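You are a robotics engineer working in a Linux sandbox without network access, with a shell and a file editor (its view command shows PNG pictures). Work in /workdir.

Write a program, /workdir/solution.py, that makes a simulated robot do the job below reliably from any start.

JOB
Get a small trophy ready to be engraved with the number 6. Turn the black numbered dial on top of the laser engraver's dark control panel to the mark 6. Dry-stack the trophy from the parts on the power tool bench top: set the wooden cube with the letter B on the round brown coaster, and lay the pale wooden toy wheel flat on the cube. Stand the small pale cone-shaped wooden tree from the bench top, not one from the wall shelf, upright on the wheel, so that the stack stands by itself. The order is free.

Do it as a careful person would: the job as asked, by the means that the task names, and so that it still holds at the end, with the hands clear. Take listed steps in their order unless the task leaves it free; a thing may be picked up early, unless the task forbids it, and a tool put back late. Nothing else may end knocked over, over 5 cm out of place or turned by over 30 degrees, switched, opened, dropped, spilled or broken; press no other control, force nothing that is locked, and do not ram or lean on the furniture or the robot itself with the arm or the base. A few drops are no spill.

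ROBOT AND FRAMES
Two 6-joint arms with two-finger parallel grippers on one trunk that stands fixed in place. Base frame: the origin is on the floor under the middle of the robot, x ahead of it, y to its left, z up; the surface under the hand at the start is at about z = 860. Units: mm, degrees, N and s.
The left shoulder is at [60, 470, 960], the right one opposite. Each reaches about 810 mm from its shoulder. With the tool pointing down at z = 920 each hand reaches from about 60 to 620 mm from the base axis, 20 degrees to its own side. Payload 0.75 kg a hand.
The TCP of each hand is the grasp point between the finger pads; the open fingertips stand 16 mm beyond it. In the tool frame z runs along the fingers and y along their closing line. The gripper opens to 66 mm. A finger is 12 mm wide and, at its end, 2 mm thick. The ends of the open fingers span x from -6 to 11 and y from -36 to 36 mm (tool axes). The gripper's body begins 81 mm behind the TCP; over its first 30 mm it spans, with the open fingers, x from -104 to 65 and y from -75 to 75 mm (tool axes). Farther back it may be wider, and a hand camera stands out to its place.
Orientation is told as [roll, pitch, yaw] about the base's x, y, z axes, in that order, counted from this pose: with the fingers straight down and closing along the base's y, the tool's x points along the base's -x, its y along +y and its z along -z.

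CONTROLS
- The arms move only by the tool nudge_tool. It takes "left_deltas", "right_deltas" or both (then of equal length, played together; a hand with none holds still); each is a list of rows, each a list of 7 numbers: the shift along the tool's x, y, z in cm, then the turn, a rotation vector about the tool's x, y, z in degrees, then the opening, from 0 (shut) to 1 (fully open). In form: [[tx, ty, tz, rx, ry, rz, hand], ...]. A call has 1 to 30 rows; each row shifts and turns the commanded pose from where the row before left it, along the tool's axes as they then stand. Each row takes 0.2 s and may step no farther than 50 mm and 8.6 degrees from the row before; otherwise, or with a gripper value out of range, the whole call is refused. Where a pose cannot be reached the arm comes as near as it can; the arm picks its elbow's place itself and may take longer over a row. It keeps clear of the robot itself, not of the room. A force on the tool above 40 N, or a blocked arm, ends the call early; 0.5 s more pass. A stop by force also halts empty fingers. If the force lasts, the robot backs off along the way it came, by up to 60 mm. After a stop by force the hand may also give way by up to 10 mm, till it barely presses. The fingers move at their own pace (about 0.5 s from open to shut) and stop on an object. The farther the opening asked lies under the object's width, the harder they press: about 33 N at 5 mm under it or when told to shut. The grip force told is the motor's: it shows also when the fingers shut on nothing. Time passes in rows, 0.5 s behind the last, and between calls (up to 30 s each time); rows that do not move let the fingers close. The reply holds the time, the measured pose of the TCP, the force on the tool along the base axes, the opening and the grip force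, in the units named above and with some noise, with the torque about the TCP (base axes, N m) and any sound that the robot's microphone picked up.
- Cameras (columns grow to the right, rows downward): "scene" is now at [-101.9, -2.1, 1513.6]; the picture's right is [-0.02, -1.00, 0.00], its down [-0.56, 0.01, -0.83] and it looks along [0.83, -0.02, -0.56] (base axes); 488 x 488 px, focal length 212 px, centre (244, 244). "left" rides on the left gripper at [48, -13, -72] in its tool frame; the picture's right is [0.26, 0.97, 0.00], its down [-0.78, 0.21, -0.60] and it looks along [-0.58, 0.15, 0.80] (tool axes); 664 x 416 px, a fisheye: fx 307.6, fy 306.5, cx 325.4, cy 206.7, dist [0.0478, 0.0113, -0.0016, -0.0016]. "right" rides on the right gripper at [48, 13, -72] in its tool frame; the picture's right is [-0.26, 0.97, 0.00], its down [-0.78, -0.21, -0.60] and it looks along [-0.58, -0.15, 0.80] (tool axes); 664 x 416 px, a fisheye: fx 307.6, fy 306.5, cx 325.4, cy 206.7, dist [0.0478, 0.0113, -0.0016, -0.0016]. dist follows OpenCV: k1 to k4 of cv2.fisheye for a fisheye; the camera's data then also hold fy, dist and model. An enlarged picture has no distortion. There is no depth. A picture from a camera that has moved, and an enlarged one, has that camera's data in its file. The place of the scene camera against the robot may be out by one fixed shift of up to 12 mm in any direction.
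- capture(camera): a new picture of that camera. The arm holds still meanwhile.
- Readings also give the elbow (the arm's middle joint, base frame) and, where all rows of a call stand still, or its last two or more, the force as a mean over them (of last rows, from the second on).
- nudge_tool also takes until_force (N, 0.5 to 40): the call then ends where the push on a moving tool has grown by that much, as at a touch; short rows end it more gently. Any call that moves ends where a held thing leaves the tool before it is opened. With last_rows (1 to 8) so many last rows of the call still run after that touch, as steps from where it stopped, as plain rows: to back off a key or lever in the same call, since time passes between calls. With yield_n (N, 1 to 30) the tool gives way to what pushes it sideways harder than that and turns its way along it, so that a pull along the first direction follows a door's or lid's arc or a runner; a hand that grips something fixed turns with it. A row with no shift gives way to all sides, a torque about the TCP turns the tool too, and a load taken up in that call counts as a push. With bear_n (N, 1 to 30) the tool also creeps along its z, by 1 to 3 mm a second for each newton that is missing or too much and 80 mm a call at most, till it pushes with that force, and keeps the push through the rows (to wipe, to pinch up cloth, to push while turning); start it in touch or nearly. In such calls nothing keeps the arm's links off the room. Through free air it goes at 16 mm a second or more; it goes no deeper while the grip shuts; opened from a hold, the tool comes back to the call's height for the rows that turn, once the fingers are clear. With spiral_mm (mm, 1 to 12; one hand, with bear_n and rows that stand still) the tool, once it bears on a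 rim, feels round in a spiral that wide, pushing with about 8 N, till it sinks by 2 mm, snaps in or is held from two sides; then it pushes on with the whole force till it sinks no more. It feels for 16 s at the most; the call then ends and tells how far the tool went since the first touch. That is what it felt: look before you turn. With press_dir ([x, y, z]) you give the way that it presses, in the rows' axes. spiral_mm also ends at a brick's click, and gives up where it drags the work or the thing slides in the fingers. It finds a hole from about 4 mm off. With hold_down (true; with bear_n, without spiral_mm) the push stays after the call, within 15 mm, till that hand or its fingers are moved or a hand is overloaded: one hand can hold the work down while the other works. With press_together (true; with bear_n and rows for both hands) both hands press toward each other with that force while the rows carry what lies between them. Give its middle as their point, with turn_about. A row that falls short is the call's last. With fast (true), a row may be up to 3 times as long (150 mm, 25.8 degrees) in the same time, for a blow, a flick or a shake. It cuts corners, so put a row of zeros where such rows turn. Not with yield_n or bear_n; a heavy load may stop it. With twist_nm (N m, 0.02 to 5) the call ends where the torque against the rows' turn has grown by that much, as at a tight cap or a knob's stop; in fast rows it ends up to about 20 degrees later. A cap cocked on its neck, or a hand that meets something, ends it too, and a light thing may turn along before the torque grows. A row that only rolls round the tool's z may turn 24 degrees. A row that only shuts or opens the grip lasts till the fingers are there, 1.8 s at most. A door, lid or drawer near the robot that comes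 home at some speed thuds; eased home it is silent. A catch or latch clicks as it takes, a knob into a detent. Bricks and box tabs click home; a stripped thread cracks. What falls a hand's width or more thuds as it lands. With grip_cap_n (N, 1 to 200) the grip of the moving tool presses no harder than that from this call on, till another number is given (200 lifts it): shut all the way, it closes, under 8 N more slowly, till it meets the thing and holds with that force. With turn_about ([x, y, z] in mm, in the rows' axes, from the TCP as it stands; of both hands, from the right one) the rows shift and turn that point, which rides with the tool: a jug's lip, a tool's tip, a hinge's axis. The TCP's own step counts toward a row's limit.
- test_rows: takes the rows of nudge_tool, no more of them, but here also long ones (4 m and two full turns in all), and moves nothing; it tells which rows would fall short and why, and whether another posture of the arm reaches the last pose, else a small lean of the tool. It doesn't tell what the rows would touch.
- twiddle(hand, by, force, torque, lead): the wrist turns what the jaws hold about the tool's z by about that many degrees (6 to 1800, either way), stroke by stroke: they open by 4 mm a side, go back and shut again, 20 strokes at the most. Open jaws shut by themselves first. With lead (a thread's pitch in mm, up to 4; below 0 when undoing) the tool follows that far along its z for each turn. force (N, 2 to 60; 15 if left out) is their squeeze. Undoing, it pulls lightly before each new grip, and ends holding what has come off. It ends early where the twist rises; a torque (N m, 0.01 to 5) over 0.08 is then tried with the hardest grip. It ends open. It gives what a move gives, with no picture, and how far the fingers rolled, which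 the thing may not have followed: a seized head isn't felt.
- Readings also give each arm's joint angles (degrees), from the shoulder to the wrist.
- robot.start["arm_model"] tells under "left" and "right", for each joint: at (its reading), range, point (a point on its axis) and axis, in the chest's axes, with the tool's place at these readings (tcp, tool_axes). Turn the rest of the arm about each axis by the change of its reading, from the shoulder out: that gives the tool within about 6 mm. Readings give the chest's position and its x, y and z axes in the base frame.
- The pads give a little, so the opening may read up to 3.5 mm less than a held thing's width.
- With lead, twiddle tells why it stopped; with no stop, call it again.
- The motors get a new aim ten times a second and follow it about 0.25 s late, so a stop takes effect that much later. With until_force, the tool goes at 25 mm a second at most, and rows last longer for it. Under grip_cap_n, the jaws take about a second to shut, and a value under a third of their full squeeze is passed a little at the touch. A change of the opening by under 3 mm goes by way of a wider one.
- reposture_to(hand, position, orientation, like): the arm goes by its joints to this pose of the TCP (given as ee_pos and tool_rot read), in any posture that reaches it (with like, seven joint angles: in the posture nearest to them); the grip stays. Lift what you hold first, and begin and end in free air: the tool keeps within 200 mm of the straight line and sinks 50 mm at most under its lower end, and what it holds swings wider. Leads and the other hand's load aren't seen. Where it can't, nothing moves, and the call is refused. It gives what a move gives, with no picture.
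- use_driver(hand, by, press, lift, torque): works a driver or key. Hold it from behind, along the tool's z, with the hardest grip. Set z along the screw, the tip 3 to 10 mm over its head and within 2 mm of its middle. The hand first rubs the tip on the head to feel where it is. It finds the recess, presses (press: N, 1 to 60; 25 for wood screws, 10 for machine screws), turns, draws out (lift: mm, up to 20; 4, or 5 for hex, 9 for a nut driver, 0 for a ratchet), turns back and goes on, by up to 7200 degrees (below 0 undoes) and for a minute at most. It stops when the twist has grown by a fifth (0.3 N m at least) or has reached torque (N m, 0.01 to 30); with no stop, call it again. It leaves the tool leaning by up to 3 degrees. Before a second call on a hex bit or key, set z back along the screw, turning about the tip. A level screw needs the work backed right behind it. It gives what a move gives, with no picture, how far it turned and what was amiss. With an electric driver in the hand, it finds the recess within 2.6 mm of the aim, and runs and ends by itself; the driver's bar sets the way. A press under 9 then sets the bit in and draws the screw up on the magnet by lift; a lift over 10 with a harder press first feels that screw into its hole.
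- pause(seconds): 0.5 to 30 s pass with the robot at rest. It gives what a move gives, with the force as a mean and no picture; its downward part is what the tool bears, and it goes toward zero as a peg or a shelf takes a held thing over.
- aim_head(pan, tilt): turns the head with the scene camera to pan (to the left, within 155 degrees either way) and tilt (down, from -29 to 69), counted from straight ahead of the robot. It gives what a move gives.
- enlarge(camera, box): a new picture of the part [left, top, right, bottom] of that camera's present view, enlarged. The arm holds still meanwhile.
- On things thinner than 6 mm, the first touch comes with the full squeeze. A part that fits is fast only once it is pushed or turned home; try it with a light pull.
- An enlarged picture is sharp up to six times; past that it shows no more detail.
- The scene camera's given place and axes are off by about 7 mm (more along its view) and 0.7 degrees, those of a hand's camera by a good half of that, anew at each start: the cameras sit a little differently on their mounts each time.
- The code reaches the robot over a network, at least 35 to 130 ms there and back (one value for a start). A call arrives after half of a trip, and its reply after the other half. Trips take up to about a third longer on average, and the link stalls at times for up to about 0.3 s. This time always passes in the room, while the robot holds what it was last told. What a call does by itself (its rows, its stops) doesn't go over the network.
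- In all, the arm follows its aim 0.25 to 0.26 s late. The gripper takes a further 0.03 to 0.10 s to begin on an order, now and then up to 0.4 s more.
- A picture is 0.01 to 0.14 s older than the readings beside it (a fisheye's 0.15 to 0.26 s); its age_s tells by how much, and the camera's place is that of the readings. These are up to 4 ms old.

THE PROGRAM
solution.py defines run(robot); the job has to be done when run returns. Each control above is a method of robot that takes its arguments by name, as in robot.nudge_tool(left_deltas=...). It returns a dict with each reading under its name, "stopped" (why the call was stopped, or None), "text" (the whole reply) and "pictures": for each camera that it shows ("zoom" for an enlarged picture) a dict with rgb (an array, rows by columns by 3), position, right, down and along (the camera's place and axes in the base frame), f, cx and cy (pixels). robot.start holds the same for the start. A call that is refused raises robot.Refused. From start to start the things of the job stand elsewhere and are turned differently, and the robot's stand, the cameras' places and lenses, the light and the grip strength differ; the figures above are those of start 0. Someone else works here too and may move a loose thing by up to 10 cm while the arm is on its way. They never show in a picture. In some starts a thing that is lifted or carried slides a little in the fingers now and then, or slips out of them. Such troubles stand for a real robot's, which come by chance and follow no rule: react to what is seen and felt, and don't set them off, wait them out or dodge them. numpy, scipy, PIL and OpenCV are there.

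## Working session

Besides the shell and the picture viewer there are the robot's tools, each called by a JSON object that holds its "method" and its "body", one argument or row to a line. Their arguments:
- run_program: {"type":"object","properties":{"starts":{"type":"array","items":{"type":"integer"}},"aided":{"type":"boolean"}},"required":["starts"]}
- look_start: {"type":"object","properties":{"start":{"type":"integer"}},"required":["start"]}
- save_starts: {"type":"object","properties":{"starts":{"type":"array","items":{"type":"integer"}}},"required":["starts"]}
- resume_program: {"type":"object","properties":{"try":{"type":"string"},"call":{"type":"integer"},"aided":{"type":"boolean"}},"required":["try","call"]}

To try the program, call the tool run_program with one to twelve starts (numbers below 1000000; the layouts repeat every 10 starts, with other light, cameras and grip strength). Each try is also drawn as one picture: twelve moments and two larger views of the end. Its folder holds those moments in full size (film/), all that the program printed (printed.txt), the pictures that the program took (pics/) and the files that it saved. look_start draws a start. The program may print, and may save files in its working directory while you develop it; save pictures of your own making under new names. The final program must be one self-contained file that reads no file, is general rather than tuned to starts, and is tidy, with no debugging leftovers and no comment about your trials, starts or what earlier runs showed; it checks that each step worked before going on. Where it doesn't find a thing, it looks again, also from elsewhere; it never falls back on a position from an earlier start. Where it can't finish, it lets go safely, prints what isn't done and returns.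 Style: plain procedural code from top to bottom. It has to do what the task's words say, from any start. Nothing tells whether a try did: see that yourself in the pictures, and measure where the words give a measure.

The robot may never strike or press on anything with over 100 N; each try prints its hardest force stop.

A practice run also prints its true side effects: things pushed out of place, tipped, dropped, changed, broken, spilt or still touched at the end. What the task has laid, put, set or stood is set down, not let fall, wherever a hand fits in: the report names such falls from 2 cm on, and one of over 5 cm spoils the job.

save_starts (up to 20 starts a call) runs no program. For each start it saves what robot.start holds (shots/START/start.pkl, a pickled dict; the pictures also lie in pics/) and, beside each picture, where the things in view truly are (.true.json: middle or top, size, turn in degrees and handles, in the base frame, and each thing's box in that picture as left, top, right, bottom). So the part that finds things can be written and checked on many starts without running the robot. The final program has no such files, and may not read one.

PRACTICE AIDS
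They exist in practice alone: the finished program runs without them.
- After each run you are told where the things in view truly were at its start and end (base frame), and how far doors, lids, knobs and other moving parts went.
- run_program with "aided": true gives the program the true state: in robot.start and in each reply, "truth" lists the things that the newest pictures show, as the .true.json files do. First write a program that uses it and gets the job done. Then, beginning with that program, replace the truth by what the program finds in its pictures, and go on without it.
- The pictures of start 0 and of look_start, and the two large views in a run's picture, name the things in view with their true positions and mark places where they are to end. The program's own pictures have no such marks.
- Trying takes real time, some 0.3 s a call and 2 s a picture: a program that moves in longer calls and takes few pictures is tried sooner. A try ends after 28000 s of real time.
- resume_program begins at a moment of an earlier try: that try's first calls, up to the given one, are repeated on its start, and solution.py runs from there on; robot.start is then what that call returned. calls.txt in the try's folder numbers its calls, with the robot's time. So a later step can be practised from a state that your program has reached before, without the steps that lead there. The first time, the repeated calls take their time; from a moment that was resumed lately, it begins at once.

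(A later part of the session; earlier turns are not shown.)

```bash
cd /workdir/dev; cat s4_plan.py
```

```text
# ---------------------------------------------------------------- planning

def arm_balls(arm, poses, angles):
    """Middles and radii of spheres that enclose the arm and what it holds, for each true pose."""
    half_width = (OPEN_WIDTH if arm["part"] is None else arm["width"]) / 2
    finger = FINGER_BALLS + (0, half_width, 0, 0)
    balls = [finger, finger * (1, -1, 1, 1), HAND_BALLS]
    if arm["part"]:
        balls.append(np.pad(place_points(arm["held"], skin(arm["part"])[::6]), ((0, 0), (0, 1))))
    balls = np.vstack(balls)
    swing, lift = np.radians(angles[:, 0]), np.radians(angles[:, 1])
    upper = UPPER_ARM * np.column_stack([np.sin(lift) * np.cos(swing), np.sin(lift) * np.sin(swing), np.cos(lift)])
    elbow, wrist = (arm["shoulder"] + arm["shift"] + upper)[:, None], place_points(poses, [(0, 0, -HAND)])
    forearm = wrist + (elbow - wrist) * np.linspace(0, 1, 9)[:, None]
    middles = np.concatenate([place_points(poses, balls[:, :3]), forearm, elbow - upper[:, None] * 0.2], axis=1)
    return middles, np.concatenate([balls[:, 3], [41, 46, 46, 46, 40, 40, 40, 42, 54, 50]])


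def map_value(ground, key, points):
    """What a map of the bench holds under points."""
    pixels = project(ground, points * (1, 1, 0) + (0, 0, BENCH_Z)).clip(0, np.array(ground[key].shape[::-1]) - 1)
    return ground[key][pixels[..., 1].astype(int), pixels[..., 0].astype(int)]


def clearance(world, middles, radii, ignore):
    """For each set of spheres, the gap to the nearest thing; negative if one is inside it.

    The fingertips and the load may come as near to the bench as they like.
    """
    height = middles[..., 2] - BENCH_Z
    gap = np.hypot(map_value(world["ground"], "gear", middles), (height - CLUTTER_HEIGHT).clip(0)) - 1
    for name, pose in world["poses"].items():
        local = (middles - pose[:3, 3]) @ pose[:3, :3]
        for x, y, bottom, top, length, width, rounding in SOLIDS[name] if name != ignore else []:
            out = abs(local - (x, y, (bottom + top) / 2)) - (length, width, (top - bottom) / 2)
            aside = np.linalg.norm(out[..., :2].clip(0), axis=-1) + out[..., :2].max(-1).clip(None, 0) - rounding
            inside = np.maximum(aside, out[..., 2]).clip(None, 0)
            gap = np.minimum(gap, np.hypot(aside.clip(0), out[..., 2].clip(0)) + inside)
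    over_bench = np.where(height < radii, 1, np.where(radii < 12, 1000, 2)) * (height - radii)
    return np.minimum(gap - radii, over_bench).min(1)


def risk(world, arm, poses, ignore=None, wanted_gap=25.0):
    """How awkward true tool poses are: 0 with room to spare, BLOCKED and more if out of reach or in something."""
    angles = joints(arm, to_read(arm, poses))
    room, gap = joint_room(angles), np.full(len(poses), -20.0)
    near = room > -3
    gap[near] = clearance(world, *arm_balls(arm, poses[near], angles[near]), ignore)
    awkward = (1 - room / 20).clip(0) ** 2 + (angles[:, 3] / 150) ** 2 + (angles[:, 5] / 120) ** 2
    awkward += ((STRETCHED - angles[:, 2]) / 15).clip(0) ** 2 + 3 * (1 - gap / wanted_gap).clip(0) ** 2
    depth = -gap.clip(None, 0) - room.clip(None, 0)
    return np.where(depth > 0, BLOCKED * (1 + depth / 20), awkward)


def stand_risk(world, arm, name, poses, wanted=True):
    """The risk of gripping or releasing a thing in tool poses and of backing out of them; more where that failed."""
    tilt, slope = lean_of(poses)[1], abs(poses[..., 2, 1])
    risks = np.where(wanted & (tilt > -65) & (tilt < 82) & (slope < 0.4), 0.0, BLOCKED)
    for back, up in [(0, 0), (LOOK_FROM, 0), (20, 0), (40, 0), (0, HOVER)]:
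        able = risks < BLOCKED
        if able.any():
            steps = lifted(backed(poses[able], back), up)
            risks[able] = np.maximum(risks[able], risk(world, dict(arm, part=None), steps, name))
    for failed in arm["failed"]:
        unlike = (distance(poses, failed) / 35) ** 2 + 2.5 * ((poses - failed)[..., :3, :3] ** 2).sum((-1, -2))
        risks += 4 * np.exp(-unlike)
    return risks + ((tilt - GRIP_TILT[name]) / 42) ** 2 + (slope / 0.3) ** 2


def grips(name):
    """Tool poses in a thing's frame, by kind and side, and a cost for the kinds that stop short of its middle."""
    least, most = GRIP_TILTS[name]
    tilts = [tilt for tilt in range(-176, 181, 4) if least <= abs(tilt) <= most]
    tilt, short = np.transpose(list(product(tilts, (0, 5, 10) if name == "cube" else (0,))))
    kinds = leaning((0, 0, GRIP_HEIGHT[name]), 0, tilt) @ frame(np.outer(GRIP_DEPTH[name] + short, (0, 0, -1)))
    if name == "cube":
        # A cube that lies on its side may also be pinched between its top and its foot.
        endwise = offset(lifted(kinds, -2), np.outer(90 * np.sign(tilt + 1), np.eye(6)[3]), np.array([0, 0, 20]))
        near = abs(tilt) < 92
        kinds, short = np.concatenate([kinds, endwise[near]]), np.concatenate([short, short[near]])
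    sides = np.arange(0, 360, 90 if name == "cube" else 7.5)
    return turned(kinds[:, None] @ frame((-3, 0, 0)), np.zeros(3), sides), (short[:, None] / 10) ** 2


def grip_table(world, arms, name, poses, wanted=(True, True)):
    """The risks of tool poses for each arm, as far as they are wanted."""
    return np.stack([stand_risk(world, arm, name, poses, mask) for arm, mask in zip(arms, wanted)])


def spare_poses(world, name, pose):
    """Poses on the bare bench in which a part could be put down for a while, as it is or more upright."""
    ground, random = world["ground"], np.random.default_rng(0)
    pixels = np.argwhere(depth_in(ground["flat"]) > 32 + HEIGHT[name] / 3)[:, ::-1]
    spots = on_plane(ground, random.choice(pixels, 600), BENCH_Z) * (1, 1, 0)
    righted = frame(turn=(0, 0 if pose[2, 2] > -0.7 else 90, 0))
    rests = np.stack([on_bench(name, righted), on_bench(name, pose)] * 300)
    return shifted(turned(rests, np.zeros(3), random.uniform(0, 360, 600)), spots)


def plan_move(world, arms, name, goal):
    """Arm, grip and goal for a part: the stack if one grip gets it there well, else a spot on the way."""
    start = world["poses"][name]
    options, costs = grips(name)
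    picks = grip_table(world, arms, name, start @ options) + costs
    ends = turned(goal @ options[:, :1], goal[:3, 3], np.arange(0, 360, 7.5))
    places = grip_table(world, arms, name, ends).min(-1, keepdims=True)
    totals = picks + places
    if totals.min() > AWKWARD:
        spots = spare_poses(world, name, start)
        for spot in spots[distance(spots, start).argsort()]:
            outset = picks + 1 + distance(spot, start) / 100 + places.min()
            there = outset + grip_table(world, arms, name, spot @ options, outset < min(totals.min(), BLOCKED))
            if there.min() < totals.min():
                onward = grip_table(world, arms, name, spot @ options, places < BLOCKED) + costs + places
                there += min(onward.min(), AWKWARD * (4 - spot[2, 2])) - places.min()
            if there.min() < totals.min():
                totals, goal = there, spot
    index, kind, side = np.unravel_index(totals.argmin(), totals.shape)
    return (arms[index], start @ options[kind, side], goal) if totals.min() < BLOCKED else (None, None, None)


def plan_stroke(world, arms, angle):
    """Arm, grip and angle of the best stroke that turns the knob by the angle, or by whole marks of it."""
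    knob = world["poses"]["knob"]
    picks = knob @ grips("knob")[0].reshape(-1, 4, 4)
    best = (BLOCKED, None, None, None)
    for limit, arm in product((3, 2, 1), arms):
        stroke = angle if abs(angle) < (limit + 0.5) * MARK_STEP else np.sign(angle) * limit * MARK_STEP
        risks = np.zeros(len(picks))
        for part_way in np.linspace(0, stroke, 7):
            poses = turned(picks, knob[:3, 3], part_way)
            risks = np.maximum(risks, stand_risk(world, arm, "knob", poses, risks < BLOCKED))
        total = risks.min() + 0.5 * abs(angle - stroke) / MARK_STEP
        best = min(best, (total, arm, picks[risks.argmin()], stroke), key=lambda move: move[0])
    return best[1:]


def swings(arm, one, other):
    """The most that any joint turns between true poses."""
    return abs(joints(arm, to_read(arm, one)) - joints(arm, to_read(arm, other))).max(-1)


def lookout(world, arm, pose):
    """A roomy tool pose behind and above the given one, from which the hand camera sees the bench."""
    azimuth, tilt = lean_of(pose)
    choices = np.array(list(product([50, 0, -50, -100, -150], [-50, 0, 50], [90, 130, 170])), float)
    places = pose[:3, 3] + choices @ frame(turn=(0, 0, azimuth + 180 * (tilt < 0)))[:3, :3].T
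    leans = np.clip([tilt - 20, tilt], min(tilt, 0), [30, 45])
    poses = np.concatenate([leaning(places, azimuth, lean) for lean in leans])
    costs = distance(poses, backed(pose, 110)) / 100 + (swings(arm, poses, pose) / 90) ** 2
    return poses[np.argmin(risk(world, arm, poses, wanted_gap=60) + costs)]


def rate_way(world, arm, corners):
    """The cost of a way through corners, its poses and their risks. A load is best carried low over the bench."""
    way = np.vstack([between(one, other, 14 if arm["part"] else 20) for one, other in zip(corners, corners[1:])])
    steps = swings(arm, way, np.stack([corners[0], *way[:-1]]))
    risks = risk(world, arm, way, arm["part"], 25 if arm["part"] else 50) + 3 * BLOCKED * (steps > 25)
    costs = risks + 0.3 + (steps.clip(0, 25) / 12) ** 4
    if arm["part"]:
        height = place_points(way @ arm["held"], skin(arm["part"])[::6])[..., 2].min(1) - BENCH_Z
        costs += np.maximum((height - HOVER) / 50, (HOVER - height) / 8)
        costs += (1 - map_value(world["ground"], "edge", way[:, :3, 3]) / 50).clip(0)
    return costs.sum(), way, risks


def plan_way(world, arm, end):
    """Poses along a clear way from where the tool is to the end, or None."""
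    start = tool_pose(arm)
    late_rise = blend(start, end, np.array([0, 1, 1]) * (1 - 90 / max(np.linalg.norm((end - start)[:2, 3]), 90)))
    late_rise[1:, 2, 3] = start[2, 3], end[2, 3]
    by_joints = np.linspace(*joints(arm, to_read(arm, np.stack([start, end]))), 5)[1:4]
    seeds = [late_rise, *[lifted(blend(start, end, (0, 0.5, 1)), height) for height in (0, 70)],
             lifted(to_true(arm, np.stack([pose_from_joints(arm, angles) for angles in by_joints])), 30)]
    random = np.random.default_rng(0)
    least = np.inf
    for attempt in range(260):
        corners = seeds[attempt % 4] if attempt < 4 or attempt % 3 == 0 else best
        noise = random.normal(size=(3, 6)) * (1, 1, 1, 0.15, 0.15, 0.15) * random.choice([8, 25, 70])
        corners = offset(corners, noise * (random.random((3, 1)) < 0.6) * (attempt >= 4), corners[:, :3, 3])
        cost, way, risks = rate_way(world, arm, [start, *corners, end])
        if cost < least:
            least, best, best_way, worst = cost, corners, way, risks.max()
    return best_way if worst < max(BLOCKED, 1.05 * risk(world, arm, start[None], arm["part"])[0]) else None
```

```bash
cd /workdir/dev; cat s5_job.py
```

```text
# ---------------------------------------------------------------- the steps of the job

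def travel(robot, world, arm, end):
    way = plan_way(world, arm, end)
    if way is None:
        print(f"The {arm['name']} arm has no clear way.")
    return way is not None and follow(robot, arm, way)


def see_again(view, world, arm, name, reach):
    """Renew where a part is against the hand, and tell whether it is still there.

    If the picture did not show where the hand is, the part is taken to show that.
    """
    known = world["poses"][name]
    reach = reach if view["located"] else reach + 12
    pose, score = fit(view, name, known, [reach, reach, reach / 2, 0, 0, 8 * shows_turn(name, known)])
    if score < GOOD_FIT[name]:
        aslant, aslant_score = fit(view, name, pose, [4, 4, 4, 8, 8, 8])
        pose, score = (aslant, aslant_score) if aslant_score > GOOD_FIT[name] else (pose, score)
    if score < GOOD_FIT[name] * 0.8:
        print(f"The {name} is not where it was seen.")
        return False
    hand_error = (middle_of(name, known) - middle_of(name, pose)) * (not view["located"])
    arm["shift"] = arm["shift"] + hand_error
    world["poses"][name] = shifted(pose, hand_error)
    return True


def take_hold(robot, world, arm, name, pick):
    """Close in on a thing, looking at it on the way, and grip it."""
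    poses = world["poses"]
    grip, arm["target"] = np.linalg.inv(poses[name]) @ pick, name
    if name != "knob" and travel(robot, world, arm, lookout(world, arm, pick)):
        hand_view(robot, world, arm)
    if not travel(robot, world, arm, backed(pick, LOOK_FROM)):
        return False
    for reach, short in [(18, 24), (5, 0)]:
        view = hand_view(robot, world, arm)
        if name == "knob" and not locate_by_panel(arm, view, poses[name]):
            return False
        if name != "knob" and not see_again(view, world, arm, name, reach):
            return False
        pick = poses[name] @ grip
        if risk(world, arm, pick[None], name)[0] > 1.25 * BLOCKED:
            print(f"The {name} is out of reach with this grip.")
            return False
        if not settle(robot, arm, backed(pick, short), 2 + short / 12):
            return False
    set_opening(robot, arm, 0, 8)
    if not GRIP_WIDTH[name][0] < arm["width"] < GRIP_WIDTH[name][1]:
        print(f"The fingers missed the {name}.")
        return False
    return True


def turn_dial(robot, world, arms):
    """One stroke of the knob toward the wanted mark. Gives the arm that was used."""
    arm, pick, stroke = plan_stroke(world, arms, (world["mark"] - WANTED_MARK) * MARK_STEP)
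    if arm is None:
        print("No grip turns the dial.")
    elif not take_hold(robot, world, arm, "knob", pick):
        arm["failed"].append(pick)
    else:
        angles = np.linspace(0, stroke, int(abs(stroke) / 3) + 2)[1:]
        if not follow(robot, arm, turned(tool_pose(arm), world["poses"]["knob"][:3, 3], angles), touching=True):
            arm["failed"].append(pick)
    return arm


def is_holding(arm):
    return arm["part"] is not None and GRIP_WIDTH[arm["part"]][0] < arm["width"] < GRIP_WIDTH[arm["part"]][1]


def see_load(view, arm):
    """Renew how the part sits in the fingers, since it may have slid or turned between the pads."""
    name, tool = arm["part"], tool_pose(arm)
    known = tool @ arm["held"]
    pose, score = fit(view, name, known, [4] * 6)
    for attempt in range(6):
        slides = np.random.default_rng(attempt).normal(size=(2500, 6)) * (7, 0, 9, 0, 14, 0)
        seeds = (slides.reshape(-1, 3) @ tool[:3, :3].T).reshape(-1, 6)
        slid, _ = fit(view, name, known, [16, 16, 16, 30, 30, 30], seeds)
        slid, slid_score = fit(view, name, slid, [4] * 6)
        slid_score -= 0.03 + (np.linalg.norm(middle_of(name, slid) - middle_of(name, known)) / 70) ** 2
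        if slid_score > score:
            pose, score = slid, slid_score
        if score > SURE_FIT:
            break
    if score > GOOD_FIT[name] * 0.8:
        arm["held"] = np.linalg.inv(tool) @ pose


def see_support(view, world, arm, name):
    """Look past the held part at what it is to stand on. Tells whether that is there, or None if too little shows."""
    load = grow(cover(view, {arm["part"]: tool_pose(arm) @ arm["held"]}), 4)
    past = {key: value for key, value in dict(view, hidden=view["hidden"] | load).items() if key != "fields"}
    return see_again(past, world, arm, name, 7) if len(open_edges(past, name, world["poses"][name])) > 50 else None


def lower(robot, arm, place, most):
    """Go down in steps from just over a tool pose to at most so far below it. Tells whether something bears the load."""
    depths = [-7, *range(5, most + 1, 4)]
    for above, depth in zip(depths, depths[1:]):
        if not follow(robot, arm, between(lifted(place, -above), lifted(place, -depth), 2), touching=True):
            return False
        if tool_pose(arm)[2, 3] > place[2, 3] - depth + 3.5:
            return True
    print(f"Nothing bears the {arm['part']}.")
    return False


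def let_go(robot, arm):
    arm["part"] = None
    set_opening(robot, arm, OPEN_WIDTH)


def set_down(robot, world, arm, goal, support=None):
    """Carry the held part over the goal, look again, lower it until it is borne and let go."""
    name, place = arm["part"], goal @ np.linalg.inv(arm["held"])
    stop, sure = lifted(place, HOVER), False
    # A hand that points nearly level does not see the bench, and sees the support only from some way back.
    before = shifted(stop, place[:3, 2] * (-55, -55, 0))
    if support and lean_of(place)[1] > 45 and risk(world, arm, before[None], name)[0] < BLOCKED:
        stop = before
    for _ in range(4):
        if not travel(robot, world, arm, stop):
            break
        view = hand_view(robot, world, arm)
        see_load(view, arm)
        seen = see_support(view, world, arm, support) if support else True
        sure = (sure or view["located"]) if seen is None else seen
        if not sure or not is_holding(arm):
            break
        if support:
            goal = shifted(goal, (top_of(support, world["poses"][support]) - goal)[:3, 3])
        place = goal @ np.linalg.inv(arm["held"])
        stop = lifted(place, HOVER)
        if distance(tool_pose(arm), stop) > 9:
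            continue
        if settle(robot, arm, lifted(place, 7)) and lower(robot, arm, place, 13):
            let_go(robot, arm)
            world["poses"][name] = goal
            return
        break
    if is_holding(arm):
        arm["failed"].append(place)


def best_goal(world, arm, goals):
    """Of several poses for the held part, the one that is near and suits the arm best."""
    places = goals @ np.linalg.inv(arm["held"])
    return goals[np.argmin(stand_risk(world, arm, arm["part"], places) + distance(places, tool_pose(arm)) / 100)]


def stack_part(robot, world, arms):
    """Take the next part to the stack, or nearer to it. Gives the arm that was used."""
    support, name = STACK[len(world["stack"]) - 1:][:2]
    top = top_of(support, world["poses"][support])
    arm, pick, goal = plan_move(world, arms, name, top)
    if arm is None:
        print(f"No grip takes the {name} to the stack.")
        return None
    if not take_hold(robot, world, arm, name, pick):
        arm["failed"].append(pick)
        return arm
    start = world["poses"].pop(name)
    arm["part"], arm["held"] = name, np.linalg.inv(tool_pose(arm)) @ start
    follow(robot, arm, between(tool_pose(arm), lifted(tool_pose(arm), HOVER), 5))
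    if is_holding(arm):
        see_load(hand_view(robot, world, arm), arm)
    if is_holding(arm) and goal is top:
        set_down(robot, world, arm, best_goal(world, arm, turned(top, top[:3, 3], np.arange(0, 360, 5))), support)
    elif is_holding(arm):
        set_down(robot, world, arm, goal)
    for _ in range(3):
        if is_holding(arm):
            set_down(robot, world, arm, best_goal(world, arm, spare_poses(world, name, start)))
    return arm


def withdraw(robot, world, arm):
    """Free the hand, draw it clear and take it home. It goes straight up from a part that it has lost."""
    if is_holding(arm):
        lower(robot, arm, lifted(tool_pose(arm), -7), int(tool_pose(arm)[2, 3] - BENCH_Z))
    lost = arm["part"] is not None
    if lost or arm["opening"] < 1:
        let_go(robot, arm)
    start = tool_pose(arm)
    way = between(start, lifted(start, 100) if lost else backed(start, LOOK_FROM), 8)
    risks = risk(world, arm, way, arm["target"])
    way = way[np.cumprod(risks <= max(BLOCKED, risks[0])) > 0]
    if len(way) and start[2, 3] < PANEL_Z + 70:
        follow(robot, arm, way)
    for _ in range(3):
        if travel(robot, world, arm, to_true(arm, arm["home"])):
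            break


def find_by_hand(robot, world, arm, names):
    """Search for parts with a hand's camera, from high on that hand's side of the coaster."""
    poses = world["poses"]
    over = leaning(poses["coaster"][:3, 3] + (0, 0, 270), -70 * np.sign(arm["shoulder"][1]), 0)
    way = blend(to_true(arm, arm["home"]), over, np.linspace(0.2, 0.8, 7))
    if travel(robot, world, arm, way[np.argmin(risk(world, arm, way, wanted_gap=60) - np.arange(7))]):
        view = hand_view(robot, world, arm)
        for name in names:
            pose, _ = find(robot, view, top_view([view], BENCH_Z), name, poses)
            if pose is not None:
                poses[name] = pose
    travel(robot, world, arm, to_true(arm, arm["home"]))
    return [name for name in names if name not in poses]


def take_stock(robot, world, arms):
    """Survey the bench, looking again and from elsewhere for what is missing. Tells whether all was found."""
    for pan in (0, 25, -25):
        missing = survey(robot, world, pan)
        for arm in arms:
            if missing and missing[0] in STACK[1:]:
                missing = find_by_hand(robot, world, arm, missing)
        if not missing:
            return True
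        print("Not found: " + ", ".join(missing) + ".")
    return False


def dial_is_set(world):
    return world["mark"] is not None and abs(world["mark"] - WANTED_MARK) < 0.25


def run(robot):
    arms = [new_arm(robot.start, name) for name in ("left", "right")]
    world = {"mark": None, "stack": []}
    try:
        for arm in arms:
            calibrate_camera(arm, robot.start["pictures"][arm["name"]])
            reset_aim(robot, arm)
        for rounds_left in range(ROUNDS, -1, -1):
            if not take_stock(robot, world, arms) or not rounds_left:
                break
            arm = None if dial_is_set(world) else turn_dial(robot, world, arms)
            if arm is None and len(world["stack"]) < len(STACK):
                arm = stack_part(robot, world, arms)
            if arm is None:
                break
            withdraw(robot, world, arm)
    except robot.Refused as refusal:
        print(f"The robot refused a call: {refusal}")
        for arm in arms:
            if distance(arm["read"], arm["home"]) > 30:
                reset_aim(robot, arm)
                withdraw(robot, world, arm)
    left = [f"stack the {name}" for name in STACK[max(len(world["stack"]), 1):]]
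    left += [] if dial_is_set(world) else [f"turn the dial to {WANTED_MARK}"]
    print("Not done: " + ", ".join(left) + "." if left else "The dial is set and the trophy stands.")
```

```bash
cd /workdir/dev; cat logger.py; cat harness.py; cat fake.py; cat t18.py t19.py; ls
```

```text
# ======== development logging (not part of the final program)
import pickle as _pickle, time as _time
_LOG = []; _R = {}
class _Spy:
    def __init__(s, robot): s.r = robot; s.start = robot.start; s.Refused = robot.Refused; s.last = robot.start; s.n = 0
    def __getattr__(s, name):
        def call(**kw):
            r = getattr(s.r, name)(**kw); s.n += 1
            if 'clock' in r: s.last = r
            if 'truth' in r: _R['truth'] = r['truth']
            return r
        return call
def _p(*a): _LOG.append(' '.join(str(x) for x in ('[%d %.0fs]' % (_R['r'].n, _R['r'].last['clock']),) + a))
def _wrap(name, after):
    f = globals()[name]
    def g(*a, **k):
        out = f(*a, **k); after(out, *a, **k); return out
    globals()[name] = g
_VIEWS = []
def _fit(out, view, name, guess, spread, seeds=None):
    if 'tint' in view or name == 'fingers' or view['rgb'].shape[0] < 200: return
    d = np.linalg.inv(guess) @ out[0]
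    _p('  fit', 'hand' if view['dist'] is not None else 'head', name, '%.2f' % out[1], (out[0] - guess)[:3, 3], turn_of(d), 'at', out[0][:3, 3])
    _VIEWS.append((_R['r'].n, name, out[0], out[1], {k: (cv2.imencode('.png', v.astype(np.uint8))[1] if k in ('rgb', 'hidden') else v) for k, v in view.items() if k in ('rgb', 'pose', 'dist', 'focal', 'centre', 'hidden')}, guess, spread))
def _tr():
    return [(t['name'][-5:], t['centre'], t.get('tilt')) if 'now' not in t else ('dial', t['now']) for t in _R.get('truth', []) if t['name'] in ('letter block', 'toy wheel', 'turned tree', 'laser engraver numeral dial', 'coaster')]
_wrap('fit', _fit)
_wrap('hand_view', lambda v, r, w, a: _p('look', 'L' * int(v['located']), 'w', a['width'], *_tr()))
_wrap('follow', lambda ok, r, a, poses, touching=False, n=0: _p('  go', a['name'][0], len(poses), ok, 'T' * touching, poses[-1][:3, 3], np.array(lean_of(poses[-1])).round(0), 'miss', (tool_pose(a) - poses[-1])[:3, 3], 'F%.0f' % np.linalg.norm(r.last[a['name'] + '_wrist_force']), joints(a, a['read'])[1:3].round(0)))
_wrap('correct_arm', lambda ok, a, p: _p('  arm', ok, a['shift'], turn_of(a['twist'])))
_wrap('plan_move', lambda o, w, a, n, g: _p('PLAN', n, o[0] and o[0]['name'], 'direct' if o[2] is g else o[2] is not None and (o[2][:3, 3], o[2][:3, 2]), 'from', w['poses'][n][:3, 3], w['poses'][n][:3, 2]))
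_wrap('set_opening', lambda ok, r, a, w, n=4: _p('grip', w, ok, a['width'], tool_pose(a)[:3, 3], 'F', r.last[a['name'] + '_wrist_force']))
_wrap('survey', lambda m, r, w, pan: _p('SURVEY', m, w['mark'], len(w['stack']), *_tr()))
_print = print
def print(*a): _print(*a); _p('>>>', *a)
_run = run
def run(robot):
    np.set_printoptions(precision=1, suppress=True, linewidth=170); _R['r'] = _Spy(robot); t = _time.time()
    try: _run(_R['r'])
    finally:
        _print('calls', _R['r'].n, 'real', round(_time.time() - t)); open('log.txt', 'w').write('\n'.join(_LOG) + '\n'); _pickle.dump(_VIEWS, open('views.pkl', 'wb'))


# ======== practice only: drop parts on the way to the stack
WANTED_MARK = 3
_H = {'left': dict(DROPS), 'on': False}
_set_down, _travel = set_down, travel
def set_down(robot, world, arm, goal, support=None):
    _H['on'] = support is not None and _H['left'][arm['part']] > 0
    _set_down(robot, world, arm, goal, support); _H['on'] = False
def travel(robot, world, arm, end):
    if not _H['on']: return _travel(robot, world, arm, end)
    rng = _H.setdefault('rng', np.random.default_rng(int(np.sum(robot.start['pictures']['scene']['rgb'])) + SEED))
    way = plan_way(world, arm, end)
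    if way is None: return False
    _H['on'] = False; _H['left'][arm['part']] -= 1
    far = rng.uniform(*FAR); k = max(1, int(np.argmax(np.linalg.norm((way - end)[:, :2, 3], axis=1) < far + 1)))
    follow(robot, arm, way[:k + 1])
    for _ in range(12 * (rng.random() < TUMBLE)):
        p = lifted(tool_pose(arm), 8) @ frame(turn=(rng.uniform(-25, 25), rng.choice([-1, 1]) * rng.uniform(35, 55), 0))
        w = between(tool_pose(arm), p)
        if risk(world, arm, w, arm['part']).max() < BLOCKED: follow(robot, arm, w); break
    _p('DROP', arm['part'], round(far), (tool_pose(arm) @ arm['held'])[:3, 3], (tool_pose(arm) @ arm['held'])[:3, 2])
    set_opening(robot, arm, 66, 1); arm['width'] = 66
    return False
# a stand-in robot that serves enlargements from logged pictures
for f in ['s0_head.py','s1_vision.py','s2_arm.py','s3_survey.py','dbg.py']: exec(open('/workdir/dev/'+f).read())
class Fake:
    def __init__(s,run):
        s.L=load(run); s.start=s.L[0]; s.scene=s.L[1]['pictures']['scene']; s.Z=[as_view(s.scene)]+[as_view(e['pictures']['zoom']) for e in s.L if e['tag'].startswith('zoom')]; s.n=0
    def aim_head(s,**k): pass
    def capture(s,camera): return {'pictures':{'scene':s.scene}}
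    def enlarge(s,camera,box):
        s.n+=1; p=dict(s.scene); k=488/(box[2]-box[0]); p.update(f=p['f']*k,cx=(p['cx']-box[0])*k,cy=(p['cy']-box[1])*k); p.pop('fy',None)
        v=as_view(p); R=rays(v,pixel_grid((488,488)))*500+v['pose'][:3,3]; im=np.zeros((488,488,3),np.uint8)
        for z in sorted(s.Z,key=lambda z:z['focal'][0]):
            u=project(z,R); ok=(u>1).all(-1)&(u<486).all(-1); im[ok]=sample(z['rgb'],u)[ok]
        p['rgb']=im; return {'pictures':{'zoom':p}}
import glob,json,os
def pic(path):
    j=json.load(open(path+'.json')); j['rgb']=cv2.imread(path+'.png')[...,::-1].copy(); return j
class Fake2(Fake):
    """The survey that ends with this call of a run."""
    def __init__(s,run,call):
        nth=sum('aim_head' in l for l in open(f'/workdir/runs/{run}/calls.txt').readlines()[:call])
        F=sorted((f[:-4] for f in glob.glob(f'/workdir/runs/{run}/pics/*.png') if f.endswith(('scene.png','zoom.png'))),key=lambda f:int(os.path.basename(f).split('_')[0]))
        K=[i for i,f in enumerate(F) if f.endswith('scene') and i+1<len(F) and F[i+1].endswith('zoom')]+[len(F)]
        s.scene=pic(F[K[nth-1]]); s.Z=[as_view(pic(f)) for f in F[K[nth-1]:K[nth]]]; s.n=0
exec(open('fake.py').read()); import re,sys
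from scipy.optimize import least_squares
st=pickle.load(open('/workdir/shots/0/start.pkl','rb')); A={h:new_arm(st,h) for h in('left','right')}
def vec(s): return np.array(s.split(),float)
def data(run):
    F=sorted((f[:-5] for f in glob.glob(f'/workdir/runs/{run}/pics/*.json') if f.endswith(('left.json','right.json'))),key=lambda f:int(os.path.basename(f).split('_')[0]))[2:]
    L=open(f'/workdir/runs/{run}/log.txt').read().split('\n'); D={'left':[],'right':[]}; k=0; last=None
    for i,l in enumerate(L):
        if '] look' in l:
            f=F[k]; k+=1; h=f.split('_')[-1]; m=None
            if ' L ' in l: m=L[i-1]; kind='bench'
            else:
                for n in L[i+1:i+5]:
                    if 'arm True' in n: m=n; kind='panel'; break
                    if ' go ' in n: break
            if m is None: continue
            sh,tw=[vec(x) for x in re.findall(r'\[([-\d. ]+)\]',m)]
            j=json.load(open(f+'.json')); j['rgb']=np.zeros((2,2,3)); read=as_view(j)['pose']@np.linalg.inv(A[h]['camera'])
            true=frame(turn=tw)@read; true[:3,3]=read[:3,3]+sh; D[h].append((read,true,kind,float(l.split(' w ')[1].split()[0])))
    assert k==len(F),(k,len(F)); return D
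if __name__=='__main__':
    ALL={r:data(r) for r in sorted(os.path.basename(p) for p in glob.glob('/workdir/runs/01[4578]_*'))}
    pickle.dump((ALL,A),open('looks.pkl','wb'))
    for r,D in ALL.items(): print(r,{h:len(v) for h,v in D.items()})
    for read,true,k,w in ALL['018_start61']['right']: print(joints(A['right'],read).round(0),(true-read)[:3,3].round(1),turn_of(true@np.linalg.inv(read)).round(1),turn_of(np.linalg.inv(read)@true).round(1),w)
exec(open('fake.py').read())
ALL,A=pickle.load(open('looks.pkl','rb'))
def slopes(arm,read,flex):
    ang=joints(arm,read); pose=frame(arm['shoulder']); cols=[]; tcp=read[:3,3]; fl=[]
    for a,axis,link in zip(ang,[2,1,1,2,1,2],[0,0,UPPER_ARM,FOREARM,0,HAND]):
        pose=pose@frame((0,0,link),a*np.eye(3)[axis]); ax=pose[:3,axis]; c=np.r_[np.radians(np.cross(ax,tcp-pose[:3,3])),ax]; cols.append(c)
        fl.append(c*np.cross(tcp-100*read[:3,2]-pose[:3,3],(0,0,-1))@np.ones(3)*0 if False else c*(np.cross(tcp-100*read[:3,2]-pose[:3,3],(0,0,-1))@ax)/400)
    cols+= [np.r_[e,0,0,0] for e in np.eye(3)]+[np.r_[np.radians(np.cross(e,tcp-(450,0,860))),e] for e in np.eye(3)]
    cols+= [np.r_[np.radians(np.cross(e,tcp-(read@arm['camera'])[:3,3])),e] for e in read[:3,:3].T]+[np.r_[e,0,0,0] for e in read[:3,:3].T]
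    return np.array(cols+fl[1:5]).T
def ev(sig,noise,verbose=False,kinds=('bench','panel')):
    E=[];H=[];P=[]
    for r,D in ALL.items():
        for h,L in D.items():
            N=np.diag(1/np.array(sig)**2.); b=np.zeros(len(sig)); last=None
            for read,true,kind,w in L:
                if kind not in kinds: continue
                J=slopes(A[h],read,1); y=np.r_[(true-read)[:3,3],turn_of(true@np.linalg.inv(read))]
                if last is not None and abs(joints(A[h],read)-last[0]).max()>20: E.append(J@np.linalg.solve(N,b)-y); H.append(last[1]-y)
                Wt=np.diag(1/np.array(noise)**2.); N+=J.T@Wt@J; b+=J.T@Wt@y; last=(joints(A[h],read),y)
            if len(L)>10: P.append(np.linalg.solve(N,b))
    f=lambda E:'%s mm %s deg'%(np.percentile(np.linalg.norm(np.array(E)[:,:3],axis=1),[50,80,95,100]).round(1),np.percentile(np.linalg.norm(np.array(E)[:,3:],axis=1),[50,80,95,100]).round(1))
    if verbose: print('hold',len(H),f(H)); print(np.mean(P,0).round(1)); print(np.std(P,0).round(1))
    print(f(E))
n=[1,1,1,.3,.3,.3]
ev([.5,.5,.5,1.5,1.5,2]+[10,10,4]+[.4]*3+[1]*3+[1]*3+[.5]*4,n,True)
ev([.5,.5,.5,1.5,1.5,2]+[10,10,4]+[.4]*3+[1]*3+[1]*3+[.001]*4,n)
ev([.5,.5,.5,1.5,1.5,2]+[10,10,4]+[.001]*3+[1]*3+[.001]*3+[.001]*4,n)
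ev([.5,.5,.5,1.5,1.5,2]+[10,10,4]+[.001]*3+[.001]*3+[.001]*3+[.001]*4,n)
ev([1,1,1,1,1,1]+[10,10,4]+[.4]*3+[1]*3+[.001]*3+[.001]*4,n)
ev([.5,.5,.5,1.5,1.5,2]+[10,10,4]+[.4]*3+[1]*3+[1]*3+[.5]*4,n,True,('bench',))
an0.py
an1.py
an2.py
an3.py
an4.py
an5.py
an6.py
base0.py
build.sh
dbg.py
e1.py
e2.py
e3.py
e4.py
e5.py
e6.py
e7.py
fake.py
harness.py
logger.py
looks.pkl
mounts.pkl
s0_head.py
s1_vision.py
s2_arm.py
s3_survey.py
s4_plan.py
s5_job.py
t1.py
t10.py
t11.py
t12.py
t13.py
t14.py
t15.py
t16.py
t17.py
t18.py
t19.py
t2.py
t20.py
t3.py
t4.py
t5.py
t6.py
t7.py
t8.py
t9.py
v2
w_50_213.pkl
w_50_238.pkl
w_51_144.pkl
w_55_138.pkl
w_55_64.pkl
w_58_45.pkl
w_62.pkl
w_66.pkl
worlds.pkl
```

```bash
cd /workdir/dev; cat t5.py t6.py t10.py t17.py t20.py; cat dbg.py; cat lg.sh; ls /workdir; ls /workdir/tries 2>/dev/null | tail -30
```

```text
exec(open('fake.py').read()); import time,sys
ims=[]; W={}; _f=fit_loose
def fit_loose(v,n,g,c):
    P,sc=_f(v,n,g,c); S.append(f'{n[:2]}{sc:.2f}'+('' if is_upright(P) else 'T')); return P,sc
for s in (0,2,7,11,12,13,14,15,16,17,18,19):
    r=Fake(f'005_start{s}'); w={'stack':[]}; t=time.time(); S=[]; miss=survey(r,w,0); print(s,miss,r.n,'%.1fs'%(time.time()-t),w.get('mark'),[(w['poses'][n]-true_pose(r.start['truth'],n))[:3,3].round(0).astype(int).tolist() for n in TRUE] if not miss else '',*S)
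    if miss: continue
    g=w['ground']; g.pop('fields',0); W[s]=(w,{k:v for k,v in r.start.items()})
pickle.dump(W,open('worlds.pkl','wb'))
exec(open('fake.py').read()); exec(open('s4_plan.py').read()); exec(open('s5_job.py').read()); import time,sys
W=pickle.load(open('worlds.pkl','rb'))
def desc(arm,p): return f"{arm['name'][0]} az{lean_of(p)[0]:.0f} t{lean_of(p)[1]:.0f}"
for s in map(int,sys.argv[1:]):
    w,st=W[s]; arms=[new_arm(st,h) for h in('left','right')]; t=time.time()
    arm,pick,stroke=plan_stroke(w,arms,-90); print(s,'dial',desc(arm,pick),stroke,plan_way(w,arm,backed(pick,60)) is not None,'%.1fs'%(time.time()-t))
    for below,name in zip(STACK,STACK[1:]):
        top=top_of(below,w['poses'][below])
        for k in range(3):
            t=time.time(); arm,pick,g=plan_move(w,arms,name,top); t1=time.time()-t
            if arm is None: print('  ',name,'NONE'); break
            ok=plan_way(w,arm,lookout(w,arm,pick)) is not None; r0=stand_risk(w,arm,name,pick[None])[0]
            start=w['poses'].pop(name); a=dict(arm,part=name,held=np.linalg.inv(pick)@start,read=lifted(pick,16),width=44)
            goal=best_goal(w,a,turned(top,top[:3,3],np.arange(0,360,5))) if g is top else g
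            place=goal@np.linalg.inv(a['held']); way=plan_way(w,a,lifted(place,HOVER)); w['poses'][name]=goal
            print('  ',name,desc(arm,pick),'%.1f'%r0,'->',desc(arm,place),'%.1f'%stand_risk(w,a,name,place[None])[0],'' if g is top else g[:3,3].round(0),ok,'%.1fs %.1fs'%(t1,time.time()-t),None if way is None else ' '.join('%d'%h for h in (way@a['held'])[::2,2,3]-860))
            if g is top: break
exec(open('fake.py').read()); exec(open('s4_plan.py').read()); exec(open('s5_job.py').read()); import time,sys,copy
W=pickle.load(open('worlds.pkl','rb')); rng=np.random.default_rng(int(sys.argv[1]))
def desc(arm,p): return f"{arm['name'][0]}{lean_of(p)[0]:.0f}/{lean_of(p)[1]:.0f}"
cases=[('cube',0),('cube',90),('cube',-90),('tree',104),('tree',104),('wheel',90),('wheel',0),('cube',180),('tree',0)]
for it in range(int(sys.argv[2])):
    s=list(W)[rng.integers(len(W))]; w0,st=W[s]; w=dict(w0,poses=dict(w0['poses'])); arms=[new_arm(st,h) for h in('left','right')]; name,tilt=cases[it%len(cases)]
    for below,n in zip(STACK,STACK[1:STACK.index(name)]): w['poses'][n]=top_of(below,w['poses'][below])
    old=w['poses'].pop(name); top=top_of(STACK[STACK.index(name)-1],w['poses'][STACK[STACK.index(name)-1]])
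    while True:
        xy=old[:2,3]+(top-old)[:2,3]*rng.uniform(0,1)+rng.normal(size=2)*45
        P=shifted(turned(on_bench(name,frame(turn=(0,tilt,0))),np.zeros(3),rng.uniform(0,360)),(*xy,0))
        pts=place_points(P,skin(name))+(0,0,1)
        if clearance(w,pts[None],np.zeros(len(pts)),None)[0]>0.5 and map_value(w['ground'],'edge',pts).min()>0: break
    w['poses'][name]=P; out=[]; t=time.time()
    for k in range(4):
        arm,pick,g=plan_move(w,arms,name,top)
        if arm is None: out.append('NONE'); break
        lo=lookout(w,arm,pick); ok=plan_way(w,arm,lo) is not None and plan_way(w,dict(arm,read=lo),backed(pick,60)) is not None; r0=stand_risk(w,arm,name,pick[None])[0]
        start=w['poses'].pop(name); a=dict(arm,part=name,held=np.linalg.inv(pick)@start,read=lifted(pick,16),width=44)
        goal=best_goal(w,a,turned(top,top[:3,3],np.arange(0,360,5))) if g is top else g
        place=goal@np.linalg.inv(a['held']); way=plan_way(w,a,lifted(place,HOVER)); w['poses'][name]=goal
        out.append('%s(%.1f)>%s(%.1f)%s %s'%(desc(arm,pick),r0,desc(arm,place),stand_risk(w,a,name,place[None])[0],'' if ok else ' NOWAY1','NOWAY2' if way is None else 'n%d h%d'%(len(way),(way@a['held'])[:,2,3].max()-860)))
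        if g is top: break
    print(s,name,tilt,xy.round(0),'%.0f'%heading(P[:3,2]),' | '.join(out),'%.0fs'%(time.time()-t),flush=True)
exec(open('fake.py').read()); exec(open('s4_plan.py').read()); exec(open('s5_job.py').read()); import time,sys,copy
st=pickle.load(open('worlds.pkl','rb'))[15][1]
def desc(arm,p): return f"{arm['name'][0]}{lean_of(p)[0]:.0f}/{lean_of(p)[1]:.0f}"
for f,name in [('w_55_138','wheel'),('w_58_45','cube'),('w_55_64','cube')]:
    w=pickle.load(open(f+'.pkl','rb')); arms=[new_arm(st,h) for h in('left','right')]; below=STACK[STACK.index(name)-1]; top=top_of(below,w['poses'][below]); out=[]; t=time.time()
    for k in range(4):
        arm,pick,g=plan_move(w,arms,name,top)
        if arm is None: out.append('NONE'); break
        lo=lookout(w,arm,pick); ok=plan_way(w,arm,lo) is not None and plan_way(w,dict(arm,read=lo),backed(pick,60)) is not None; r0=stand_risk(w,arm,name,pick[None])[0]
        start=w['poses'].pop(name); a=dict(arm,part=name,held=np.linalg.inv(pick)@start,read=lifted(pick,16),width=44)
        goal=best_goal(w,a,turned(top,top[:3,3],np.arange(0,360,5))) if g is top else g
        place=goal@np.linalg.inv(a['held']); way=plan_way(w,a,lifted(place,HOVER)); w['poses'][name]=goal
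        out.append('%s(%.1f)>%s(%.1f)%s %s'%(desc(arm,pick),r0,desc(arm,place),stand_risk(w,a,name,place[None])[0],'' if ok else ' NOWAY1','NOWAY2' if way is None else 'n%d h%d'%(len(way),(way@a['held'])[:,2,3].max()-860)))
        if g is top: break
    print(f,' | '.join(out),'%.0fs'%(time.time()-t),flush=True)
for run in ['014_start36','014_start52','012_start41','012_start43']:
    r=Fake2(run,9999); head=as_view(r.scene); tiles=[close_look(r,head,(500,y,BENCH_Z),275) for y in (-300,0,300)]; top=top_view(tiles,BENCH_Z)
    c,_=find(r,head,top,'coaster',{}); print(run,'coaster share',c is not None and colour_share(top,'coaster',frame((*c[:2,3],860)),{}))
exec(open('fake.py').read()); exec(open('s4_plan.py').read()); exec(open('s5_job.py').read())
st=pickle.load(open('worlds.pkl','rb'))[15][1]
w={'stack':[]}; survey(Fake2('018_start62',59),w,0); pickle.dump(w,open('w_62.pkl','wb'))
w6={'stack':[]}; survey(Fake2('018_start66',13),w6,0); w6['stack']=[w6['stack'][0]]
for n in STACK[:2]: w6['stack'].append(top_of(n,w6['stack'][-1]))
survey(Fake2('018_start66',152),w6,0); pickle.dump(w6,open('w_66.pkl','wb')); print(len(w6['stack']),w6['poses']['tree'])
opt,c=grips('cube'); P=w['poses']['cube']@opt
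for sh in (0,6,12,16):
    arm=new_arm(st,'right'); arm['shift']=np.array([sh,0,0.]); r=stand_risk(w,arm,'cube',P)+c; k=np.unravel_index(r.argmin(),r.shape); print(sh,r.min().round(1),np.round(lean_of(P[k])),c[k[0]],(r<BLOCKED).sum())
arm=new_arm(st,'right')
for k in range(len(P)):
    for s in range(4):
        az,t=lean_of(P[k,s])
        if abs(az-62)<10 and 55<t<90 and c[k,0]==1 and abs(P[k,s,2,1])<.1:
            p=P[k,s][None]; a=joints(arm,p); print(round(t),a.round(0),clearance(w,*arm_balls(arm,p,a),'cube').round(1))
import os
for run in sorted(os.path.basename(p) for p in glob.glob('/workdir/runs/01[478]_*')):
    V=[v for v in views(run) if v[1]=='panel' and v[4]['dist'] is not None and v[6][0]==2]
    print(run,[(v[0],read_dial(v[4],v[2])) for v in V])
import pickle
np.set_printoptions(precision=2,suppress=True,linewidth=170)
def load(run): return pickle.load(open(f'/workdir/runs/{run}/log.pkl','rb'))
TRUE={'cube':'letter block','wheel':'toy wheel','tree':'turned tree','coaster':'coaster','panel':'laser engraver numeral dial'}
def true_pose(truth,name):
    t=[t for t in truth if t['name']==TRUE[name]]
    if not t: return None
    t=t[0]
    if name=='panel': return frame(t['pivot'])
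    return frame([*t['centre'][:2],t['foot_top_z'][0]],[0,0,t['yaw']])
def draw(view,items,scale=2,crop=None,text=''):
    im=cv2.resize(view['rgb'],None,fx=scale,fy=scale,interpolation=cv2.INTER_CUBIC); allp=[]
    if 'hidden' in view:
        h=cv2.resize(view['hidden'].astype(np.uint8),None,fx=scale,fy=scale)>0; im[h]=(im[h]*.6+[0,0,90]).astype(np.uint8)
    for name,pose in items:
        e=open_edges(view,name,pose); px=(project(view,place_points(pose,e[:,:3]))+.5)*scale-.5; allp.append(px)
        for u in px: cv2.circle(im,(int(round(u[0]*4)),int(round(u[1]*4))),4,(0,255,0) if name!='coaster' else (0,255,255),-1,shift=2)
    if crop:
        a=np.vstack(allp); c=(a.min(0)+a.max(0))/2; im=cv2.getRectSubPix(im,(crop,crop),(float(round(c[0]))+.5,float(round(c[1]))+.5))
    cv2.putText(im,text,(3,14),0,.5,(255,0,0),1)
    return im
def sheet(ims,cols,out='/workdir/pics/a.png'):
    h=max(i.shape[0] for i in ims); w=max(i.shape[1] for i in ims); M=np.zeros((h*((len(ims)+cols-1)//cols),w*min(cols,len(ims)),3),np.uint8)
    for k,i in enumerate(ims): M[k//cols*h:k//cols*h+i.shape[0],k%cols*w:k%cols*w+i.shape[1]]=i
    cv2.imwrite(out,M[...,::-1])
def views(run):
    out=[]
    for n,name,pose,score,v,guess,spread in pickle.load(open(f'/workdir/runs/{run}/views.pkl','rb')):
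        v=dict(v); v['rgb']=cv2.imdecode(v['rgb'],1)
        if 'hidden' in v: v['hidden']=cv2.imdecode(v['hidden'],0)>0
        out.append((n,name,pose,score,v,guess,spread))
    return out
__pycache__
dev
final.py
lg.sh
mont.py
pics
runs
shots
solution.py
start0
v1.py
v1_logged.py
v2.py
v3.py
v4.pycat: lg.sh: No such file or directory
```

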